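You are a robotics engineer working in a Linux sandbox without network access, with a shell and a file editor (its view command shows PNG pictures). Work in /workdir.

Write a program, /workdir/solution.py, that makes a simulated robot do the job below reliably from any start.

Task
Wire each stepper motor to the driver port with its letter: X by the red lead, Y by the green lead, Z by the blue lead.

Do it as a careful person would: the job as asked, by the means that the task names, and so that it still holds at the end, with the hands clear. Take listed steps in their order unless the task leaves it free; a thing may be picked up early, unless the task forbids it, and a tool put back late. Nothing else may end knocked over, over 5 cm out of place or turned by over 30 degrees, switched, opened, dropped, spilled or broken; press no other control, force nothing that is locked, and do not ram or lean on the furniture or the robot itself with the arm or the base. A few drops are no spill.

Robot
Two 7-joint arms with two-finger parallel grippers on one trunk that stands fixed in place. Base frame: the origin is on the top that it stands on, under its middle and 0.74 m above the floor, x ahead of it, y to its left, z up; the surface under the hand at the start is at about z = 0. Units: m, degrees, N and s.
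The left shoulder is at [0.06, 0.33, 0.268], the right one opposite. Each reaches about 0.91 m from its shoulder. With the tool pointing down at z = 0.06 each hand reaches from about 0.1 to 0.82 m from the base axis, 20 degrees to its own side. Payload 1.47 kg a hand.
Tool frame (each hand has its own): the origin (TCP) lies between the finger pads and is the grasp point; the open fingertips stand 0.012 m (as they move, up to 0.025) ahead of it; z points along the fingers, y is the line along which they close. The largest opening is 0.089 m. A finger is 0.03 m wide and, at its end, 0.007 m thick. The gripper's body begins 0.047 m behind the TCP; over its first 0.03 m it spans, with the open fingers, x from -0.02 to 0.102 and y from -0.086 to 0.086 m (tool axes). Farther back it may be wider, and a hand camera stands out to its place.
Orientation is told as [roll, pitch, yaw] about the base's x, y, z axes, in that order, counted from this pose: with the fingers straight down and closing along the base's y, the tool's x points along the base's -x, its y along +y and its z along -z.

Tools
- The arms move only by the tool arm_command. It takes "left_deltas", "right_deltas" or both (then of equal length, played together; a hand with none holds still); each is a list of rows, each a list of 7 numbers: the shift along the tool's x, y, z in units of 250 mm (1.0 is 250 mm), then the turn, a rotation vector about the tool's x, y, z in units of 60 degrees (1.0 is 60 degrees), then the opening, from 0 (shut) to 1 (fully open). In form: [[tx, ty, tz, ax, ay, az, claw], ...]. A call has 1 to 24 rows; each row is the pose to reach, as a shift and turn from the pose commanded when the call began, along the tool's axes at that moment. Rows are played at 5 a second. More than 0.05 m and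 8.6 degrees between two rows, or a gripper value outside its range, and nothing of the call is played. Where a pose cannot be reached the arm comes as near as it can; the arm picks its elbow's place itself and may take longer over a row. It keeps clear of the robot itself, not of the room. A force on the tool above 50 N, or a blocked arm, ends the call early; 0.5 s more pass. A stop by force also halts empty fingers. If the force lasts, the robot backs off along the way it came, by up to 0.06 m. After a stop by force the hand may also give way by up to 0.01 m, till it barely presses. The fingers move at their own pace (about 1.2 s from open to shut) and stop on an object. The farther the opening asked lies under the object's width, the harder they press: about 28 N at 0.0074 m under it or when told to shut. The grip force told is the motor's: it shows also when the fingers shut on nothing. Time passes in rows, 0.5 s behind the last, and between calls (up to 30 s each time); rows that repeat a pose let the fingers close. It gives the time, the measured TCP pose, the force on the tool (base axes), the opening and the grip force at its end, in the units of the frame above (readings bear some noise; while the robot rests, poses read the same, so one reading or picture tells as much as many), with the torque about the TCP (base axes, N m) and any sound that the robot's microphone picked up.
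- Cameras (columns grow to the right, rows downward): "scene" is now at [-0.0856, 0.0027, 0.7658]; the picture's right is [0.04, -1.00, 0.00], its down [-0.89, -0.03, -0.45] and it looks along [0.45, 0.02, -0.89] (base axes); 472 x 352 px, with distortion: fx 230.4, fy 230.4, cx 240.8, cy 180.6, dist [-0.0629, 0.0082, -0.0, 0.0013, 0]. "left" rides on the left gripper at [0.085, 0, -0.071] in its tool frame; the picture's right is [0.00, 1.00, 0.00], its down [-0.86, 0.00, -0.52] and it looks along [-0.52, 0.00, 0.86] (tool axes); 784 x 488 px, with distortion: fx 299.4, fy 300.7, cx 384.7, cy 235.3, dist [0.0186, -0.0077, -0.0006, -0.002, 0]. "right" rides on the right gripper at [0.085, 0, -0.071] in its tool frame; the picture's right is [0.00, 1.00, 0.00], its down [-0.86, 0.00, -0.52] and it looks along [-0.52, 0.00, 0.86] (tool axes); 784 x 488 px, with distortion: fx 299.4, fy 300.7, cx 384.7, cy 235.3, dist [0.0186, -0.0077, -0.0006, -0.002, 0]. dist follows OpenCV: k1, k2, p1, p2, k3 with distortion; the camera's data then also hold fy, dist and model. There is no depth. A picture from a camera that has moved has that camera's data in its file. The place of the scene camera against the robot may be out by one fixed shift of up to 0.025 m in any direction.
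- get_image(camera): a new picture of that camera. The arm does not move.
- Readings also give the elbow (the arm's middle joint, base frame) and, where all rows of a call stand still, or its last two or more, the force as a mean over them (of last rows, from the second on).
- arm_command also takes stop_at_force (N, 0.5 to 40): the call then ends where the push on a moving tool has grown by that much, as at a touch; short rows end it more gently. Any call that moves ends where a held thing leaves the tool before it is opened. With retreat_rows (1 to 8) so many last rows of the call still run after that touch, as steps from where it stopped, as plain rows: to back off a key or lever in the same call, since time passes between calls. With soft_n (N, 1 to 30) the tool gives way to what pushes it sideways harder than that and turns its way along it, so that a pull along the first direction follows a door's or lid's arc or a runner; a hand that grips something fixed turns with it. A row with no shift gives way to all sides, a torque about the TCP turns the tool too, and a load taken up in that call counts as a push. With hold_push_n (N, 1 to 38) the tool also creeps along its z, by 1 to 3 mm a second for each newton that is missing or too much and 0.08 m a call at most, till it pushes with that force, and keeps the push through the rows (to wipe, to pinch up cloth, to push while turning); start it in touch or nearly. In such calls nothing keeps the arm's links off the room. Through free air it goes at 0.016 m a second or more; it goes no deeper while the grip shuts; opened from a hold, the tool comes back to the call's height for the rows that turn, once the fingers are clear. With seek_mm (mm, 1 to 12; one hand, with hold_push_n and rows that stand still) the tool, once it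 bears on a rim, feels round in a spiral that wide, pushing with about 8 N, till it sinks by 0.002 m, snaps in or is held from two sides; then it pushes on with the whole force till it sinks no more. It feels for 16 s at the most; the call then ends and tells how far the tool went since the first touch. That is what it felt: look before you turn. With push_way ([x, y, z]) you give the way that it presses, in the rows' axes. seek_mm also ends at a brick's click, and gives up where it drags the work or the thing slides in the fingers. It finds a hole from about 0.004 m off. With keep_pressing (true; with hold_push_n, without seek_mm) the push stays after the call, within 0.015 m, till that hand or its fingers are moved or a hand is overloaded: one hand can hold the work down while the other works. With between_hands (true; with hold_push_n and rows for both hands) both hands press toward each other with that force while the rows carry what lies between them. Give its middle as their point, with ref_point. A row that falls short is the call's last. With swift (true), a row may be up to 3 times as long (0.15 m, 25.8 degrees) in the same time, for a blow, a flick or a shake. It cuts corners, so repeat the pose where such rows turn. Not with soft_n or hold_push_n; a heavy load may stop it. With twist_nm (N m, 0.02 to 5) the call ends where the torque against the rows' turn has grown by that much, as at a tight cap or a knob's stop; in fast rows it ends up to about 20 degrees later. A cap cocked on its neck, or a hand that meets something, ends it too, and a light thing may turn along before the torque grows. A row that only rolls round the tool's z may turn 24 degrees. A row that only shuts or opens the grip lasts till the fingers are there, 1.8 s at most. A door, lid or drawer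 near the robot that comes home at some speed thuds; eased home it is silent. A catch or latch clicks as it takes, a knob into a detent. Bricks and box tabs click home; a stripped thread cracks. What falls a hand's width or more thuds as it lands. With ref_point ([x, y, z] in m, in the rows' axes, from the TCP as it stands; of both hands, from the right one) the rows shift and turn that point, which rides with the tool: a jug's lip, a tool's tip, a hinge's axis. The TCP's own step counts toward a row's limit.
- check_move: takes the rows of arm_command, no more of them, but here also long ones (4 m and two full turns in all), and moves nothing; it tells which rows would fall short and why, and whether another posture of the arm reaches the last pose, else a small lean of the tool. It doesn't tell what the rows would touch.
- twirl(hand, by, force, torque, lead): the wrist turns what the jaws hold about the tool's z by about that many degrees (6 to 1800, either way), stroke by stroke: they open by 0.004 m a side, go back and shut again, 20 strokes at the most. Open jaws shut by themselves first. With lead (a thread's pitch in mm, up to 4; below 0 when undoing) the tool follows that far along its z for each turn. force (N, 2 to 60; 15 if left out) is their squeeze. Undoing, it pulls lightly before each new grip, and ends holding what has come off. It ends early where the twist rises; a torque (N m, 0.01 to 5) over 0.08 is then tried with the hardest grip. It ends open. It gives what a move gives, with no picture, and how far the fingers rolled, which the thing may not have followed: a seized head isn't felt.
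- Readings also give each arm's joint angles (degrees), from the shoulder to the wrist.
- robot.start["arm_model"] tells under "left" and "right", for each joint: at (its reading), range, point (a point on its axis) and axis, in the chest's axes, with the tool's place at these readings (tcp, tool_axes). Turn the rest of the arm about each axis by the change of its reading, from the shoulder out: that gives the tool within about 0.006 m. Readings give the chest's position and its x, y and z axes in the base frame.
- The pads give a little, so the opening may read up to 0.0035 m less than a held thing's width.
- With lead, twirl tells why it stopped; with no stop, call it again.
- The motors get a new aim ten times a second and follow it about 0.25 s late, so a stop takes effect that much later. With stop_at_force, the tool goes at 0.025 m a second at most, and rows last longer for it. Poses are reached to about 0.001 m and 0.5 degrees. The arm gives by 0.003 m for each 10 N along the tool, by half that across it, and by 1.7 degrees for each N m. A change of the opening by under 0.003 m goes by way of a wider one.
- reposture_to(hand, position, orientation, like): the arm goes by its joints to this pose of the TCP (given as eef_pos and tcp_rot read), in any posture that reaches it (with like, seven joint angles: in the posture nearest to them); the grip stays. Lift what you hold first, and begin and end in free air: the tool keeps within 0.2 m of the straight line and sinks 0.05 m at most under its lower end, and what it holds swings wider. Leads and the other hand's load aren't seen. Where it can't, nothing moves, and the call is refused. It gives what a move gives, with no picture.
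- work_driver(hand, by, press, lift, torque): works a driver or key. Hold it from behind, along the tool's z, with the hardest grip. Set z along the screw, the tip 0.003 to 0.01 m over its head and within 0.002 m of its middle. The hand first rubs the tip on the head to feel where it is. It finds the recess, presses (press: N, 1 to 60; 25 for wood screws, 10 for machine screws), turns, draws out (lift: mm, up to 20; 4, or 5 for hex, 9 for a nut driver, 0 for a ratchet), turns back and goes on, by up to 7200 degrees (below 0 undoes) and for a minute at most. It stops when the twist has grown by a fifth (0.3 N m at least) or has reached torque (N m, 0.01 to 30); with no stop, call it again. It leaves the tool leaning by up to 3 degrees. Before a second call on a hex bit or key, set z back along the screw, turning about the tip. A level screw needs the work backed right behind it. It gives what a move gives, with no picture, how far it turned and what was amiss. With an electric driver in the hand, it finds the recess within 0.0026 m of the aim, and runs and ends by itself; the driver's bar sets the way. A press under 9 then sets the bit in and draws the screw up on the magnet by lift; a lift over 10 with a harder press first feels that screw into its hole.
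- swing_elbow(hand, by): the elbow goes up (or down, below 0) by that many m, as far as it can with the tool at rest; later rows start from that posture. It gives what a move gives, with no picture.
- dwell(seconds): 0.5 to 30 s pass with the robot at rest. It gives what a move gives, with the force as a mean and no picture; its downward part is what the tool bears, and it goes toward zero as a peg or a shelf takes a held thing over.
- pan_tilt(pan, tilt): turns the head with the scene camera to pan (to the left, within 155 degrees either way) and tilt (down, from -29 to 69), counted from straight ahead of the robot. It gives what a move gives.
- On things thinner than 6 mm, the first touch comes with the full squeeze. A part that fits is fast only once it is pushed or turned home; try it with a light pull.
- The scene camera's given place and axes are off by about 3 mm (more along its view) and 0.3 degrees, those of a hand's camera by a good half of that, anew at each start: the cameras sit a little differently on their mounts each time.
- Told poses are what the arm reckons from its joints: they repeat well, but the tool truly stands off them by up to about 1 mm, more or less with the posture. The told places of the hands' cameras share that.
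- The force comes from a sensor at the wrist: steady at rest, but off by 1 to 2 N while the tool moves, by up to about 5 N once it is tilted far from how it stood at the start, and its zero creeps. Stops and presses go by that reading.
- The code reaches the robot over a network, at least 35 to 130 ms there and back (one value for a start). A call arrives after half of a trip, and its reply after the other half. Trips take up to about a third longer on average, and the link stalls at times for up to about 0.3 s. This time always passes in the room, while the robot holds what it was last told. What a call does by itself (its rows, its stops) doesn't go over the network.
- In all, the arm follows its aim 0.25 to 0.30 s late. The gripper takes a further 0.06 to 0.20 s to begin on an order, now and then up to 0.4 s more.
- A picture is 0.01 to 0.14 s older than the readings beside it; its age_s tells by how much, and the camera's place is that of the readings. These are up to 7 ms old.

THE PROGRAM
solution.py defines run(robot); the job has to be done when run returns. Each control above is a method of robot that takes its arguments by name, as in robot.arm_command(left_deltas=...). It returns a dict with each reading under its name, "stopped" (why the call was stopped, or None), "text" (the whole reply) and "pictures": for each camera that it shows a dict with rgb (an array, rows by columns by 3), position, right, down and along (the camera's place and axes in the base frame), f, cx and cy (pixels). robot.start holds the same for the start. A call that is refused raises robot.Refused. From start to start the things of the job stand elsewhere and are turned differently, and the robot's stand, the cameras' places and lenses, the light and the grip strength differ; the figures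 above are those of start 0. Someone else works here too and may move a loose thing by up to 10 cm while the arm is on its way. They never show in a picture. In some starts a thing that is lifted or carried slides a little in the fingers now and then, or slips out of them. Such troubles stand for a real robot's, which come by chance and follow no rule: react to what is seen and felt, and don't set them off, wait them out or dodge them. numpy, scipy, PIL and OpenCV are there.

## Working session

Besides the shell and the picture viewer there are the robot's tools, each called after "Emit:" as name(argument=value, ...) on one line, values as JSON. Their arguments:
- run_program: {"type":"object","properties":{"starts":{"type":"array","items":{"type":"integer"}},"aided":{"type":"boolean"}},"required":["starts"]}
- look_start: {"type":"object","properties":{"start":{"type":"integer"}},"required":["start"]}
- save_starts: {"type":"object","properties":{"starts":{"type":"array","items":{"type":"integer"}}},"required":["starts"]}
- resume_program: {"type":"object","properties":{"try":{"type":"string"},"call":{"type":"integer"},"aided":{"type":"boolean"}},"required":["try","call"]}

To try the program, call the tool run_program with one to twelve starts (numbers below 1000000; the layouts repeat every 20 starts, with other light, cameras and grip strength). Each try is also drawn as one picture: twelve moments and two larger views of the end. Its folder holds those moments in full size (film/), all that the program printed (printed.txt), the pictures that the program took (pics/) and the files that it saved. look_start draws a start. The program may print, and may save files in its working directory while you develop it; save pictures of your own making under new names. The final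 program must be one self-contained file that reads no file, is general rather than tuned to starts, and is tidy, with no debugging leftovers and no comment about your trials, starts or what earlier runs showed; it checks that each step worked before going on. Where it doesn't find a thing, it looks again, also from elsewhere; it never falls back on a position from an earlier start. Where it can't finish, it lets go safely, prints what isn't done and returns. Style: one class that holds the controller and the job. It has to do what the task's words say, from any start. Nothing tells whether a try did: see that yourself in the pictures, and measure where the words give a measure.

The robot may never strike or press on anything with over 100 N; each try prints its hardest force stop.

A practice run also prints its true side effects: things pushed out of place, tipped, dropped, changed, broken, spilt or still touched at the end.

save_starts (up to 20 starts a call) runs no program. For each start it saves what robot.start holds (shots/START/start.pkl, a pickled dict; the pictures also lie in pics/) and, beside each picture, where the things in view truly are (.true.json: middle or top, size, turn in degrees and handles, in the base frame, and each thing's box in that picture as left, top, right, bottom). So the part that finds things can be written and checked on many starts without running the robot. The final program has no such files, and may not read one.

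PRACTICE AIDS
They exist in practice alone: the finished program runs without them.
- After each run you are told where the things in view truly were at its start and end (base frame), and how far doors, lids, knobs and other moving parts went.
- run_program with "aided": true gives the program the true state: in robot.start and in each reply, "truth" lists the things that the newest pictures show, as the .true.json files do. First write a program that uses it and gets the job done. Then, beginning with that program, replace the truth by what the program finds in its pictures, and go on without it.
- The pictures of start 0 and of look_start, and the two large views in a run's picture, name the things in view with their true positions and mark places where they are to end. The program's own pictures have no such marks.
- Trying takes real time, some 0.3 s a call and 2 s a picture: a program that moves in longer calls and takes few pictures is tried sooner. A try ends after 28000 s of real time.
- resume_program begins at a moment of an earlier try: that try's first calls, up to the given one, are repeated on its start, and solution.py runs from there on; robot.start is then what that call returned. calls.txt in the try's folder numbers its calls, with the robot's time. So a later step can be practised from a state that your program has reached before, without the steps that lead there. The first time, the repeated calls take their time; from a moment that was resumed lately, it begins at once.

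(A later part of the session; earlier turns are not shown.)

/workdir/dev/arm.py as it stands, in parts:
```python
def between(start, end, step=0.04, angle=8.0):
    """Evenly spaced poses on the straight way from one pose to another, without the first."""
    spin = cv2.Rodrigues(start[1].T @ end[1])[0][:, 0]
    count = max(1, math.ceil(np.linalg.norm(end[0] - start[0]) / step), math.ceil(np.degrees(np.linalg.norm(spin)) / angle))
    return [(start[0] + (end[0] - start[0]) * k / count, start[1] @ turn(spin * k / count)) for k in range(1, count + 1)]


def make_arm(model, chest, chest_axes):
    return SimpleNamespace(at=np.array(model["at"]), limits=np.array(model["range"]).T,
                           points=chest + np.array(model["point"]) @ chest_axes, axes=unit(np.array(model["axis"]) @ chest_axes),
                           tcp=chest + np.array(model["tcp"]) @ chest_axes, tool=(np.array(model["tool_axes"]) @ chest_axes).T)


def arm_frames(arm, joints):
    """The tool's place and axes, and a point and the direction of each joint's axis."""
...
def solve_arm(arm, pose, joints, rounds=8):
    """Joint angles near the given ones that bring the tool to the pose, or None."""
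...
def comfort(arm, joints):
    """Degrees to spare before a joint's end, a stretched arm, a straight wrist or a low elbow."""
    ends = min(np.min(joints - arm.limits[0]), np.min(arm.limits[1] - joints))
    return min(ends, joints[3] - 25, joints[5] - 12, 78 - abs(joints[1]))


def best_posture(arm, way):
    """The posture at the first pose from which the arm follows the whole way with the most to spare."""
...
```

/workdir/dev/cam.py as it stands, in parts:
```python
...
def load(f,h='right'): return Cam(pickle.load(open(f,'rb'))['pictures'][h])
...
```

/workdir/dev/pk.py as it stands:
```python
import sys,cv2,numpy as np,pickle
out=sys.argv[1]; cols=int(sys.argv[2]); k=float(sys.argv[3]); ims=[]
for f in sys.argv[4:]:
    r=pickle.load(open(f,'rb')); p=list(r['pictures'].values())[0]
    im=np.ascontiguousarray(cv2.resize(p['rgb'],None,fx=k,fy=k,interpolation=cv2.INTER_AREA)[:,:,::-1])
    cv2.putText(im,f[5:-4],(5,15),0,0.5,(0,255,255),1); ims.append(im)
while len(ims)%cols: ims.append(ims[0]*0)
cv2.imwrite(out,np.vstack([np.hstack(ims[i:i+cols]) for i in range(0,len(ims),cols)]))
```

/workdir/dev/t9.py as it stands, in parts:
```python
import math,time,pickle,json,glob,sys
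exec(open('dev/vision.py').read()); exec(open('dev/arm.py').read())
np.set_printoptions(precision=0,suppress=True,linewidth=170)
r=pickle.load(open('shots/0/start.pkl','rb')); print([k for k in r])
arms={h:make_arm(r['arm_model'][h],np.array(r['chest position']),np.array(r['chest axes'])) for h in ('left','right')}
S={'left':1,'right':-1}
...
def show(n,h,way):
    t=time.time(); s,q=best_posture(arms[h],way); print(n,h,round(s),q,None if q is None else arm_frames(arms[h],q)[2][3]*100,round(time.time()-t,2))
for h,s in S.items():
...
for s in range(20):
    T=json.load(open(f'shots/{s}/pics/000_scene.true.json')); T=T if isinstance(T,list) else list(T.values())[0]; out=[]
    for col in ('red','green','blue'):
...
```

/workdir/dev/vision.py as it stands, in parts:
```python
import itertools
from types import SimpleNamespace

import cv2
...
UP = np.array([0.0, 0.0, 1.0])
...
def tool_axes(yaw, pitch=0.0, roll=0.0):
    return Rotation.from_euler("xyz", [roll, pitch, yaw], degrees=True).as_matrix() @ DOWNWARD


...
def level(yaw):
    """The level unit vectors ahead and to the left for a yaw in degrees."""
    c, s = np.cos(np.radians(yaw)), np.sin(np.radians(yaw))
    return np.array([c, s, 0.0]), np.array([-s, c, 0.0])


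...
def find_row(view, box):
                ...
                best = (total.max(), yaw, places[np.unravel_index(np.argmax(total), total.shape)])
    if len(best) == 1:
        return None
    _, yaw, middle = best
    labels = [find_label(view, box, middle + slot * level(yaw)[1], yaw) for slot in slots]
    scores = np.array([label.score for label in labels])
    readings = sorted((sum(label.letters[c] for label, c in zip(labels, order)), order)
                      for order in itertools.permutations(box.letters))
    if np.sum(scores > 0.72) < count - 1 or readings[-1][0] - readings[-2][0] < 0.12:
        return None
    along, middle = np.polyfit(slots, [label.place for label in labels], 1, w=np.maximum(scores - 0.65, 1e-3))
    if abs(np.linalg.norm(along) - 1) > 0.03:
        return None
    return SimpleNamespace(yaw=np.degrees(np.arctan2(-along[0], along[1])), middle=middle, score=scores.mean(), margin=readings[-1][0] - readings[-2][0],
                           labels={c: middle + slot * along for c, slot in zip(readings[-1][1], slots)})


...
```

View /workdir/start0/pics/000_scene.png

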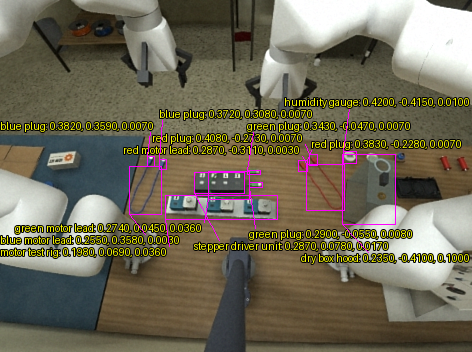

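```bash
cd /workdir; ls view runs runs/009_start3 shots/0 shots/0/pics; cat shots/0/pics/000_scene.true.json | head -c 3000; nproc; python3 -V
```

```text
runs:
002_start1
003_start3
004_start3
005_start3
006_start3
007_start20
007_start21
007_start22
007_start24
007_start25
007_start26
007_start28
007_start29
007_start32
007_start34
007_start35
007_start39
008_start3
009_start3
010_start3
011_start3

runs/009_start3:
01_survey.pkl
02_scene.pkl
03_blue_pre.pkl
04_blue_held.pkl
05_blue_hov0.pkl
06_blue_hov1.pkl
07_blue_hov2.pkl
08_blue_in.pkl
09_blue_out.pkl
10_survey.pkl
11_scene.pkl
12_blue_pre.pkl
13_blue_held.pkl
14_blue_hov0.pkl
15_blue_hov1.pkl
16_blue_hov2.pkl
17_blue_in.pkl
18_blue_out.pkl
19_survey.pkl
20_scene.pkl
21_green_pre.pkl
22_green_held.pkl
23_green_hov0.pkl
24_green_hov1.pkl
25_green_hov2.pkl
26_green_in.pkl
27_green_out.pkl
28_survey.pkl
29_scene.pkl
30_green_pre.pkl
31_green_held.pkl
32_green_hov0.pkl
33_green_hov1.pkl
34_green_hov2.pkl
35_green_in.pkl
36_green_out.pkl
37_survey.pkl
38_scene.pkl
39_red_pre.pkl
40_red_held.pkl
41_red_hov0.pkl
42_red_hov1.pkl
43_red_hov2.pkl
44_red_in.pkl
45_red_out.pkl
46_survey.pkl
47_scene.pkl
48_red_pre.pkl
49_red_held.pkl
50_red_hov0.pkl
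51_red_hov1.pkl
52_red_hov2.pkl
53_red_in.pkl
54_red_out.pkl
55_survey.pkl
calls.txt
film
film.png
log.txt
pics
printed.txt
solution.py

shots/0:
pics
start.pkl

shots/0/pics:
000_left.json
000_left.png
000_left.true.json
000_right.json
000_right.png
000_right.true.json
000_scene.json
000_scene.png
000_scene.true.json

view:
a.png
b.png
m0.png
m1.png
m2.png
m3.png
{"time_s": 0.0, "things": [{"name": "red motor lead", "centre": [0.287, -0.311, 0.003], "corners": [[0.385, -0.286, 0.007], [0.36, -0.24, 0.007], [0.208, -0.327, 0.002], [0.228, -0.363, 0.002]], "top_z": 0.007, "box": [306, 164, 344, 210]}, {"name": "red plug", "centre": [0.383, -0.228, 0.007], "size": [0.015, 0.013, 0.037], "yaw": -61.0, "tilt": 90, "foot_top_z": [0.0, 0.013], "box": [298, 160, 307, 171]}, {"name": "red plug", "centre": [0.408, -0.273, 0.007], "size": [0.015, 0.013, 0.037], "yaw": -61.0, "tilt": 90, "foot_top_z": [0.0, 0.013], "box": [309, 154, 317, 165]}, {"name": "green motor lead", "centre": [0.274, 0.045, 0.036], "corners": [[0.341, -0.02, 0.007], [0.303, 0.096, 0.043], [0.221, 0.094, 0.056], [0.236, -0.006, 0.036]], "top_z": 0.056, "box": [208, 171, 249, 199]}, {"name": "green plug", "centre": [0.343, -0.047, 0.007], "size": [0.015, 0.013, 0.037], "yaw": -176.0, "tilt": 90, "foot_top_z": [0.0, 0.014], "box": [247, 170, 260, 174]}, {"name": "green plug", "centre": [0.29, -0.055, 0.008], "size": [0.015, 0.013, 0.037], "yaw": -173.0, "tilt": 90, "foot_top_z": [0.0, 0.016], "box": [249, 182, 262, 187]}, {"name": "blue motor lead", "centre": [0.255, 0.358, 0.003], "corners": [[0.356, 0.364, 0.007], [0.181, 0.391, 0.002], [0.171, 0.353, 0.002], [0.346, 0.313, 0.007]], "top_z": 0.007, "box": [129, 166, 161, 214]}, {"name": "blue plug", "centre": [0.382, 0.359, 0.007], "size": [0.015, 0.013, 0.037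], "yaw": -101.0, "tilt": 90, "foot_top_z": [0.0, 0.013], "box": [147, 156, 154, 166]}, {"name": "blue plug", "centre": [0.372, 0.308, 0.007], "size": [0.015, 0.013, 0.037], "yaw": -101.0, "tilt": 90, "foot_top_z": [0.0, 0.013], "box": [159, 159, 166, 169]}, {"name": "stepper driver unit", "centre": [0.287, 0.078, 0.017], "size": [0.176, 0.068, 0.034], "yaw": 91.0, "tilt": 0, "foot_top_z": [0.0, 0.034], "box": [194, 172, 244, 193]}, {"name": "motor test rig", "centre": [0.198, 0.069, 0.036], "size": [0.38, 0.064, 0.072], "yaw": 89.0, "tilt": 0, "foot_top_z": [0.0, 0.072], "box": [165, 195, 277, 219]}, {"name": "dry box hood", "centre": [0.235, -0.41, 0.1], "size": [0.161, 0.077, 0.2], "yaw": 165.0, "tilt": 0, "foot_top_z": [0.0, 0.2], "box": [342, 154, 395, 224]}, {"name": "humidity gauge", "centre": [0.42, -0.415, 0.01], "size": [0.045, 0.045, 0.019], "yaw": 90.0, "tilt": 0, "foot_top_z": [0.0, 0.019], "box": [343, 151, 356, 163]}]}2
Python 3.13.15
```

```bash
cd /workdir; python3 dev/pk.py view/a.png 2 0.9 runs/009_start3/01_survey.pkl runs/009_start3/03_blue_pre.pkl runs/009_start3/04_blue_held.pkl runs/009_start3/06_blue_hov1.pkl runs/009_start3/08_blue_in.pkl runs/009_start3/10_survey.pkl; cat runs/009_start3/log.txt | head -60 | cut -c1-260
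```

```text
  move l [0.36 0.46 0.33] err [-0.1  0.3 -0.2] 0.1  F [0.0, 0.1, -0.3] gap 0.0888 [  47  -51  -44  125  -33   95 -167]  t 2.0
  move r [0.3455 0.07   0.2554] err [0.2 0.1 0. ] 0.2  F [0.8, 0.0, 0.6] gap 0.0888 [  40   21    3   85   20   95 -137]  t 3.6
  move r [ 0.38 -0.4   0.33] err [-1.   0.  -0.8] 0.3  F [-0.2, -0.1, 0.1] gap 0.0888 [  30  -36  -30  127  -17   85 -173]  t 7.6
== blue motor [0.1867 0.1029 0.0385] [([0.455, 0.313, 0.007], -118.0, 90, [0.0, 0.013]), ([0.43, 0.267, 0.007], -118.0, 90, [0.0, 0.013])]
left -28.0 {'stopped': None, 'text': 'every row is in reach', 'every row is in reach': '', 'pictures': {}}
right -28.0 {'stopped': None, 'text': 'right hand would fall short: row 1, 2, 3, 4 (row 1: the arm is stretched; short by 0.056 m and 2.0 degrees; another posture of the arm reaches the last pose)', 'right hand would fall short': 'row 1, 2, 3, 4 (row 1: the ar
  move l [0.44   0.321  0.1885] err [-0.8  0.3 -0.4] 0.2  F [0.1, 0.3, 0.3] gap 0.0326 [  70  -50  -63  143  -48   62 -170]  t 9.8
  move l [0.44   0.321  0.0885] err [ 0.2 -0.2  0.2] 0.2  F [0.3, -0.2, 0.3] gap 0.0326 [  78  -44  -83  149  -60   45 -166]  t 11.0
  move l [0.44   0.321  0.0385] err [-0.2 -0.6  0.3] 0.2  F [0.5, 0.0, 0.3] gap 0.0326 [  88  -41  -98  148  -69   36 -161]  t 12.0
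  move l [0.44   0.321  0.0285] err [-0.3  0.6  0. ] 0.3  F [0.4, 0.2, -0.1] gap 0.0326 [  90  -41 -101  148  -71   35 -159]  t 13.0
  move l [0.44   0.321  0.0285] err [ 1.  -0.2 -0.1] 0.5  F [0.1, -0.1, 0.5] gap 0.0152 [  91  -41 -101  148  -71   35 -160]  t 14.3
  move l [0.44   0.321  0.1485] err [-1.   0.1  0. ] 0.2  F [0.2, 0.1, -0.5] gap 0.0152 [  71  -47  -69  147  -51   54 -169]  t 16.4
  move l [0.2381 0.1003 0.153 ] err [-0.1 -0.  -1.1] 0.2  F [1.5, 0.2, -0.1] gap 0.0148 [ 153  -54 -118  114    5  102 -130]  t 20.0
  move l [0.2081 0.1018 0.118 ] err [-0.  -0.2  0.1] 0.2  F [1.2, 0.1, 0.0] gap 0.0148 [ 153  -55 -120  120    3   95 -132]  t 21.3
label [1.3972 0.5836 0.    ] 0.9421981573104858
  move l [0.2081 0.1018 0.079 ] err [ 0.1  0.7 -0.5] 0.3  F [1.3, -0.3, 0.4] gap 0.0148 [ 156  -60 -124  118    0   92 -133]  t 22.4
[([0.186, 0.103, 0.063], -93.0, 1), ([0.292, 0.18, 0.014], -153.0, 59)] port [0.1867 0.1029 0.0385]
  move l [0.2081 0.1018 0.079 ] err [ 0.2 -0.4  0.7] 0.4  F [1.0, 0.2, 0.3] gap 0.0148 [ 157  -60 -124  118    0   92 -133]  t 23.2
push [1.1526 2.4813 0.5   ] [0.7, -0.2, -0.2] snap stopped in row 3 (left hand): it sank and bears again, or is held from two sides; the commanded pose is now the measured one 33.6
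[([0.188, 0.104, 0.046], -90.0, 1), ([0.291, 0.181, 0.015], -122.0, 58)]
  move l [0.2093 0.1043 0.0665] err [2.3 1.  2.3] 3.6  F [0.3, 5.2, 13.1] gap 0.0148 [ 153  -61 -122  120   -3   89 -131]  t 34.5
  move l [0.2116 0.1053 0.0688] err [ 0.2 -0.4  0.8] 0.6  F [3.5, 6.8, 17.5] gap 0.0248 [ 153  -61 -122  119   -3   90 -131]  t 35.6
  move l [0.298  0.0974 0.073 ] err [-2.6 -2.6 -7.3] 3.2  F [0.2, 0.2, 1.0] gap 0.0248 [ 164  -71 -127   93   -3  108 -132]  t 37.2
  move l [0.368 0.094 0.223] err [0.2 0.1 0. ] 0.2  F [0.3, 0.3, -0.1] gap 0.0884 [ 145  -34 -105  103   -5   97 -132]  t 39.1
  move l [0.3455 0.07   0.2554] err [-0.9 -0.1 -0.1] 0.3  F [0.6, 0.3, -0.8] gap 0.0884 [ 136  -25  -92  108   -2   92 -131]  t 40.2
  move l [0.36 0.46 0.33] err [ 2.7 -0.6  0.6] 0.4  F [0.5, 0.0, -0.6] gap 0.0884 [  65  -65  -47  122  -43  107 -155]  t 43.9
== blue driver [0.2892 0.1005 0.0345] [([0.19, 0.107, 0.053], -93.0, 3, [0.034, 0.072]), ([0.291, 0.182, 0.015], -122.0, 58, [-0.004, 0.033])]
left -32.0 {'stopped': None, 'text': 'every row is in reach', 'every row is in reach': '', 'pictures': {}}
right -32.0 {'stopped': None, 'text': 'every row is in reach', 'every row is in reach': '', 'pictures': {}}
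  move l [0.2766 0.191  0.1965] err [ 0.   0.6 -0.1] 0.2  F [0.0, 0.3, -0.3] gap 0.0318 [  80  -70  -39  162  -43   75 -141]  t 47.0
  move l [0.2766 0.191  0.0965] err [ 0.7  0.7 -0.7] 0.1  F [0.3, 0.0, -0.2] gap 0.0318 [  77  -60  -58  172  -62   56 -137]  t 48.2
  move l [0.2766 0.191  0.0465] err [-0.2 -2.7  5.5] 0.9  F [-2.3, -2.2, 11.8] gap 0.0344 [  81  -49  -70  173  -75   43 -132]  t 49.3
  move l [0.2766 0.191  0.0365] err [-0.2  0.2 11.9] 0.5 stopped in row 1 (left hand): the force on the tool changed by as much F [0.5, 2.5, 1.7] gap 0.0326 [  81  -48  -71  173  -76   43 -132]  t 50.1
  move l [0.2766 0.191  0.0365] err [ 0.5 -0.2  4.1] 1.1  F [-4.8, 6.6, 18.8] gap 0.0022 [  84  -44  -73  172  -78   41 -128]  t 51.4
  move l [0.2766 0.191  0.1565] err [   1.9    0.3 -102.9] 0.6 stopped in row 3 (left hand): the held thing left the tool; the comman F [0.4, -0.1, 0.1] gap 0.0 [  81  -48  -69  172  -73   44 -132]  t 52.5
  move l [0.3406 0.1031 0.149 ] err [-2.4 -0.9  0.2] 0.4  F [1.4, 0.0, 0.0] gap 0.0 [ 155  -65 -119   92    0  111 -125]  t 56.3
  move l [0.3107 0.1016 0.114 ] err [ 0.2  0.  -0.6] 0.2  F [1.0, -0.2, 0.3] gap 0.0 [ 155  -66 -121   99   -1  105 -127]  t 57.6
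label [0.7853 0.1107 0.    ] 0.8185099959373474
  move l [0.3107 0.1016 0.075 ] err [-0.7 -0.4  0.1] 0.4  F [0.8, 0.1, -0.1] gap 0.0 [ 157  -70 -124   97   -3  103 -129]  t 58.6
[([0.19, 0.107, 0.053], -94.0, 4), ([0.275, 0.2, 0.015], -105.0, 54)] port [0.2892 0.1005 0.0345]
  move l [0.3107 0.1016 0.075 ] err [ 0.5 -0.4 -0.1] 0.2  F [1.0, -0.1, -0.1] gap 0.0 [ 157  -70 -124   97   -3  104 -129]  t 59.5
push [-0.672   0.3135 -7.1   ] [5.9, -6.1, 9.3] None None 78.5
[([0.19, 0.107, 0.053], -94.0, 4), ([0.275, 0.2, 0.015], -105.0, 54)]
  move l [0.31   0.1019 0.0549] err [-2.6  2.  -2.2] 0.4  F [2.0, -2.6, 4.4] gap 0.0 [ 156  -74 -123   96   -7  103 -128]  t 79.4
  move l [0.3074 0.1039 0.0527] err [-0.8  1.4  0.2] 0.2  F [1.1, 0.8, 4.2] gap 0.0248 [ 156  -74 -123   96   -7  103 -128]  t 80.8
  move l [0.4005 0.1063 0.069 ] err [-0.1  0.2 -0.4] 0.6  F [1.0, 0.0, 0.3] gap 0.0248 [ 166  -80 -124   67   -8  120 -129]  t 82.3
  move l [0.4705 0.1099 0.219 ] err [ 0.9  0.6 -0.2] 0.4  F [0.7, 0.0, 0.2] gap 0.0888 [ 159  -51 -111   75  -18  110 -131]  t 84.2
  move l [0.3455 0.07   0.2554] err [1.  0.6 0.4] 0.2  F [0.5, -0.2, -0.2] gap 0.0888 [ 136  -31  -89  108   -7   92 -126]  t 86.5
  move l [0.36 0.46 0.33] err [ 0.1 -1.1 -0.8] 0.2  F [0.2, -0.5, -0.2] gap 0.0888 [  67  -68  -46  122  -45  109 -152]  t 90.2
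== green motor [ 0.1825 -0.0211  0.0385] [([0.456, -0.021, 0.007], -164.0, 90, [0.0, 0.013]), ([0.406, -0.036, 0.007], -164.0, 90, [0.0, 0.013])]
right -74.0 {'stopped': None, 'text': 'every row is in reach', 'every row is in reach': '', 'pictures': {}}
left -74.0 {'stopped': None, 'text': 'every row is in reach', 'every row is in reach': '', 'pictures': {}}
  move r [ 0.4513 -0.0047  0.1885] err [ 0.3 -1.4 -0.4] 0.1  F [-0.1, 0.3, -0.1] gap 0.0326 [ 41  12   1 107 -10  65 -58]  t 94.0
  move r [ 0.4513 -0.0047  0.0885] err [-0.  -0.   1.2] 0.2  F [-0.2, 0.1, -0.1] gap 0.0326 [ 41  20   1 113 -12  51 -54]  t 95.2
  move r [ 0.4513 -0.0047  0.0385] err [-0.3  0.8 -0.9] 0.3  F [-0.2, 0.2, -0.2] gap 0.0326 [ 43  26  -1 114 -12  43 -53]  t 97.1
  move r [ 0.4513 -0.0047  0.0285] err [0.6 1.2 0.7] 0.2  F [0.1, 0.4, 0.2] gap 0.0326 [ 43  27   0 114 -12  43 -53]  t 98.0
  move r [ 0.4513 -0.0047  0.0285] err [-0.1 -0.9 -0.3] 0.2  F [0.1, 0.7, 0.9] gap 0.0148 [ 43  27   0 114 -12  42 -53]  t 99.6
  move r [ 0.4513 -0.0047  0.1485] err [-1.  -1.1 -1.1] 0.4  F [-0.3, 0.4, -0.4] gap 0.0148 [ 42  15   1 111 -10  58 -56]  t 101.7
  move r [ 0.2339 -0.0236  0.153 ] err [ 0.8 -0.4  0.1] 0.5  F [0.7, 0.5, -0.1] gap 0.0152 [  21   34   14  107   34  107 -151]  t 105.1
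  move r [ 0.204  -0.0222  0.118 ] err [-0.6 -0.2 -0.5] 0.3  F [0.9, 0.3, -0.2] gap 0.0152 [  22   35   15  113   35  100 -154]  t 106.3
```

View /workdir/view/a.png

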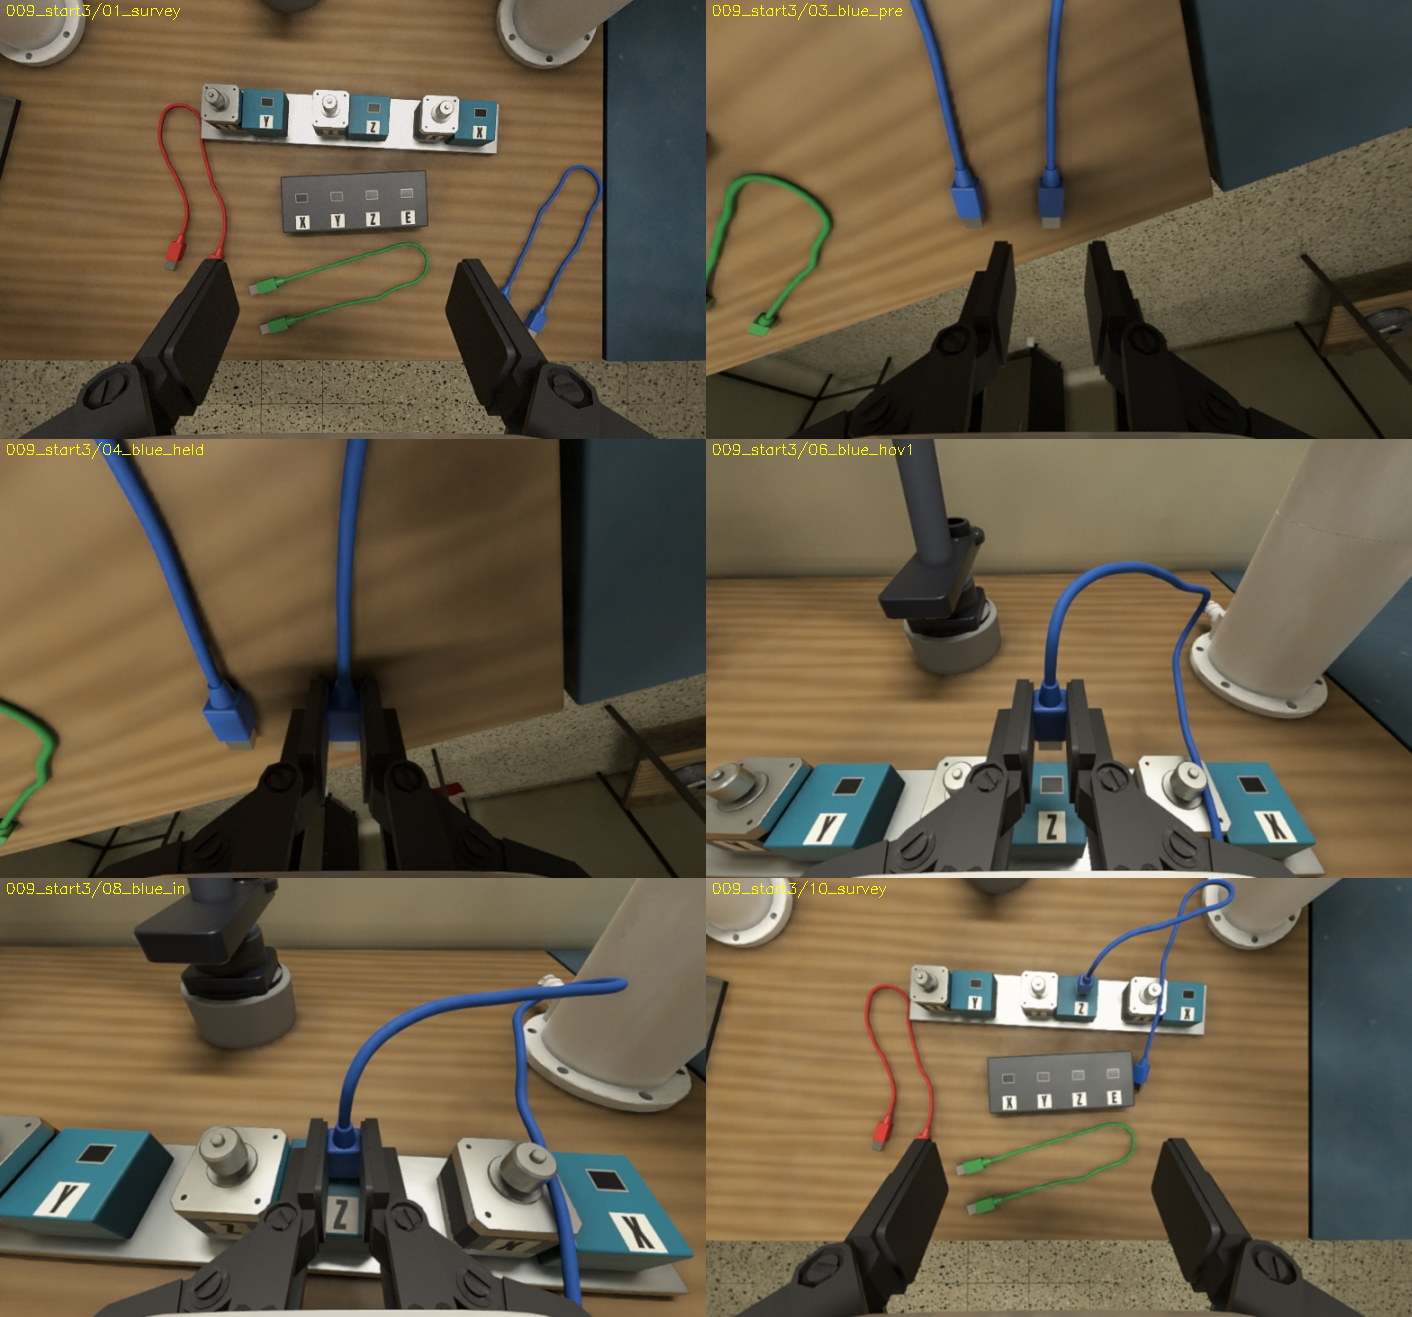

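```bash
cd /workdir; python3 - <<'E'
s=open('dev/vision.py').read()
s=s.replace("import itertools\n","import itertools\nimport math\n",1)
s=s.replace("readings[-2][0] < 0.12","readings[-2][0] < 0.04").replace(" score=scores.mean(), margin=readings[-1][0] - readings[-2][0],"," score=scores.mean(),")
open('dev/vision.py','w').write(s)
import pickle,numpy as np
r=pickle.load(open('shots/0/start.pkl','rb'))
print(r['arm_model']['left']['range']); print(np.round(r['arm_model']['left']['point'],3)); print(r.keys())
E
sed -i 's/t=time.time(); s,q/t=time.time(); s,q/; s/T=T if isinstance(T,list) else list(T.values())\[0\]/T=T["things"]/' dev/t9.py; python3 dev/t9.py
```

```text
[[-175.0, 175.0], [-116.0, 118.0], [-175.0, 175.0], [-3.0, 181.0], [-175.0, 175.0], [-95.0, 178.0], [-175.0, 175.0]]
[[0.06  0.33  0.   ]
 [0.06  0.33  0.   ]
 [0.069 0.515 0.227]
 [0.109 0.487 0.248]
 [0.364 0.262 0.334]
 [0.364 0.262 0.334]
 [0.415 0.206 0.237]]
dict_keys(['stopped', 'text', 't', 'left_eef_pos', 'left_tcp_rot', 'left_ft_force', 'left_moment', 'left_finger_gap', 'left_grip_force', 'left_joint angles', 'left_elbow', 'right_eef_pos', 'right_tcp_rot', 'right_ft_force', 'right_moment', 'right_finger_gap', 'right_grip_force', 'right_joint angles', 'right_elbow', 'chest position', 'chest axes', 'head pan, tilt', 'pictures', 'arm_model'])
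['stopped', 'text', 't', 'left_eef_pos', 'left_tcp_rot', 'left_ft_force', 'left_moment', 'left_finger_gap', 'left_grip_force', 'left_joint angles', 'left_elbow', 'right_eef_pos', 'right_tcp_rot', 'right_ft_force', 'right_moment', 'right_finger_gap', 'right_grip_force', 'right_joint angles', 'right_elbow', 'chest position', 'chest axes', 'head pan, tilt', 'pictures', 'arm_model']
park left 32 [  21.  -32.  -38.  114.  -19.   92. -143.] [-4. 40. 54.] 0.04
hang left 61 [ -40.  -16.   24.  120.   78.  115. -111.] [ 5. 29. 56.] 0.04
take50 left 36 [ -63.   16.   62.  111.   31.  101. -132.] [15. 40. 54.] 0.05
take75 left 35 [ -79.  -13.   62.  127.   57.  103. -137.] [10. 28. 56.] 0.05
take100 left 25 [ -43.  -27.   25.  146.   69.   88. -125.] [ 1. 25. 55.] 0.05
take125 left 15 [   2.  -44.   -3.  163.   72.   47. -103.] [-11.  34.  52.] 0.02
motor-0.04 left 22 [  -4.   26.    2.  111.   38.  109. -153.] [24. 34. 51.] 0.05
motor0.09 left 26 [ -28.   29.   29.  112.   32.  103. -146.] [23. 39. 50.] 0.05
motor0.22 left 24 [ -41.   34.   44.  113.   27.   99. -140.] [23. 43. 49.] 0.05
driver0 left 10 [  21.   29.  -26.  109.   45.  116. -161.] [24. 29. 50.] 0.06
driver0.09 left 18 [  -8.   26.    7.  111.   37.  108. -152.] [24. 35. 51.] 0.05
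park right 32 [  21.  -32.  -38.  114.  -19.   92. -143.] [ -4. -40.  54.] 0.04
hang right 61 [ -14.  -15.   25.  120.   87.   88. -106.] [  3. -30.  56.] 0.04
take50 right 39 [ -17.   11.   32.  110.   47.   92. -126.] [ 16. -33.  55.] 0.05
take75 right 35 [ -37.  -10.   47.  130.   68.   82. -124.] [  7. -29.  56.] 0.05
take100 right 23 [  22.  -22.   -0.  147.   78.   49. -112.] [  0. -35.  56.] 0.03
take125 right 11 [-27. -56.  53. 156. 109.  57. -93.] [-12. -19.  46.] 0.03
motor-0.04 right 25 [ -10.   32.   30.  109.   45.   91. -138.] [ 26. -34.  49.] 0.05
motor0.09 right 17 [  36.   31.  -24.  106.   62.  109. -149.] [ 23. -23.  49.] 0.05
motor0.22 right 0 None None 0.06
driver0 right 10 [  13.   29.    4.  107.   54.   99. -144.] [ 24. -28.  50.] 0.05
driver0.09 right 0 None None 0.06
0 r  29 l25 r10 | r  29 l 0 r 6 | g -86 l 0 r34 | g -83 l 0 r31 | b -11 l10 r 0 | b -11 l 9 r 0
1 r -14 l26 r 4 | r -14 l18 r 4 | g -70 l 5 r24 | g -70 l 9 r23 | b -28 l 0 r 0 | b -28 l 0 r 0
2 r -27 l28 r13 | r -27 l30 r 5 | g -96 l 0 r35 | g -96 l 0 r36 | b -20 l 9 r 0 | b -28 l11 r17
3 r -18 l23 r10 | r -18 l27 r 6 | g -74 l 0 r39 | g -74 l 0 r37 | b -28 l 0 r 0 | b -28 l 7 r 0
4 r -36 l24 r16 | r -36 l26 r 7 | g -70 l 0 r39 | g -70 l 0 r38 | b  26 l 8 r26 | b  26 l 3 r31
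5 r  13 l29 r 2 | r  13 l30 r 6 | g -57 l10 r35 | g -57 l14 r29 | b  32 l 8 r31 | b  32 l 6 r30
6 r  -1 l28 r11 | r  -1 l29 r 6 | g-115 l17 r37 | g-115 l16 r36 | b   2 l 6 r21 | b   2 l 3 r33
7 r -12 l31 r 7 | r -12 l31 r 3 | g -58 l 7 r38 | g -58 l11 r32 | b  23 l 5 r 0 | b  23 l 3 r13
8 r  33 l26 r 1 | r  33 l28 r 4 | g-115 l19 r32 | g-115 l17 r33 | b  -3 l 2 r 0 | b  -3 l 7 r21
9 r -12 l30 r 9 | r -12 l27 r 2 | g-112 l16 r37 | g-112 l16 r37 | b  23 l 7 r 0 | b  23 l 8 r13
10 r -24 l30 r 7 | r -24 l26 r 6 | g -65 l 0 r35 | g -65 l 0 r37 | b  32 l12 r 0 | b  32 l 7 r26
11 r  15 l31 r10 | r  15 l30 r10 | g -87 l 0 r40 | g -87 l 0 r36 | b  10 l 8 r32 | b  10 l 2 r32
12 r   6 l29 r 4 | r   6 l30 r10 | g -87 l 0 r37 | g -87 l 0 r37 | b -22 l 8 r 0 | b -23 l 8 r17
13 r   8 l27 r 7 | r   8 l28 r13 | g-101 l 8 r37 | g-101 l17 r35 | b -19 l 9 r 0 | b -19 l 4 r29
14 r  37 l26 r 9 | r  37 l 0 r 1 | g -59 l10 r31 | g -59 l14 r25 | b  21 l 3 r 6 | b  21 l 3 r29
15 r -17 l29 r 6 | r -17 l31 r10 | g-105 l14 r32 | g-105 l18 r30 | b  20 l 6 r 0 | b  20 l 2 r28
16 r -31 l28 r 5 | r -31 l26 r 7 | g-125 l18 r36 | g-125 l17 r34 | b  18 l12 r 0 | b  18 l 5 r24
17 r   6 l27 r 1 | r   5 l30 r 2 | g -56 l 3 r38 | g -56 l 7 r38 | b  31 l 6 r21 | b  31 l 5 r28
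18 r  26 l29 r 6 | r  26 l31 r 7 | g -67 l 0 r38 | g -67 l 0 r37 | b  13 l 6 r27 | b  13 l 2 r32
19 r  19 l31 r 9 | r  19 l27 r10 | g -73 l 0 r33 | g -73 l 4 r30 | b  16 l14 r 0 | b  16 l12 r 0
```

```bash
cd /workdir; cat > dev/t10.py <<'E'
import math,time,pickle,json,glob,sys
exec(open('dev/vision.py').read()); exec(open('dev/arm.py').read())
np.set_printoptions(precision=0,suppress=True,linewidth=170)
r=pickle.load(open('shots/0/start.pkl','rb'))
arms={h:make_arm(r['arm_model'][h],np.array(r['chest position']),np.array(r['chest axes'])) for h in ('left','right')}
P=lambda x,y,z,yaw,pitch:(np.array([x,y,z]),tool_axes(yaw,pitch))
for s,col,h,sd in ((1,'blue','left',1),(0,'blue','left',1),(4,'blue','left',1),(5,'red','right',-1),(1,'blue','right',-1)):
    T=json.load(open(f'shots/{s}/pics/000_scene.true.json'))['things']
    t=[t for t in T if t['name']==col+' plug'][1]
    hd=(t['yaw']+270)%360-180; g=np.array(t['centre'])-.017*level(hd)[0]+UP*.021; R=tool_axes(hd,-10)
    way=[(g+UP*.28,R),(g,R),(g+UP*.2,R),P(.41,.08+.07*sd,.48,80*sd,80),P(.38,.08+.1*sd,.18,40*sd,75)]
    sp,q=best_posture(arms[h],way[:3]); print(s,col,h,g*100,hd,sp)
    if q is None: continue
    for leg in itertools.pairwise(way):
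        for p in between(*leg,.07,20):
            q2=solve_arm(arms[h],p,q)
            if q2 is None: print('  fail'); break
            q=q2
        print('  ',q,round(comfort(arms[h],q)),arm_frames(arms[h],q)[2][3]*100)
E
python3 dev/t10.py
```

```text
1 blue left [35. 33.  3.] -28.0 15.206679144871998
   [-70. -37.  83. 165.  80.  40.  93.] 16 [ 5. 15. 50.]
   [-54. -59.  38. 153.  42.  77. 113.] 19 [-5. 12. 45.]
  fail
   [-76. -28.  54. 114.  39. 115. 166.] 9 [ 7. 21. 54.]
  fail
   [-76. -28.  54. 114.  39. 115. 166.] 9 [ 7. 21. 54.]
0 blue left [36. 31.  3.] -11.0 12.857089882568431
   [-66. -46.  87. 164.  85.  44. 116.] 17 [ 2. 12. 47.]
   [-51. -61.  41. 153.  43.  76. 135.] 17 [-6. 12. 44.]
  fail
   [-65. -40.  46. 126.  38. 102. 162.] 13 [ 3. 17. 52.]
  fail
   [-65. -40.  46. 126.  38. 102. 162.] 13 [ 3. 17. 52.]
4 blue left [38. 24.  3.] 26.0 22.862401917322394
   [-80.  38.  89. 156. -78.  45. -80.] 25 [14. 50. 50.]
   [-102.   51.  134.  145.  -45.   76.  -99.] 27 [ 5. 54. 48.]
   [-93.  65. 120. 126.  22.  60. -76.] 13 [ 9. 59. 42.]
   [ -66.   74.   80.  114.   -5.   91. -106.] 4 [22. 57. 34.]
5 red right [ 35. -21.   3.] 13.0 13.141305291566482
   [-50. -49.  91. 161.  84.  44. 135.] 20 [ -4. -13.  46.]
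   [-34. -61.  45. 151.  43.  74. 152.] 17 [-12. -17.  44.]
  fail
   [-42. -49.  46. 137.  42.  86. 165.] 10 [ -6. -17.  49.]
  fail
   [-42. -49.  46. 137.  42.  86. 165.] 10 [ -6. -17.  49.]
1 blue right [35. 33.  3.] -28.0 0.0
```

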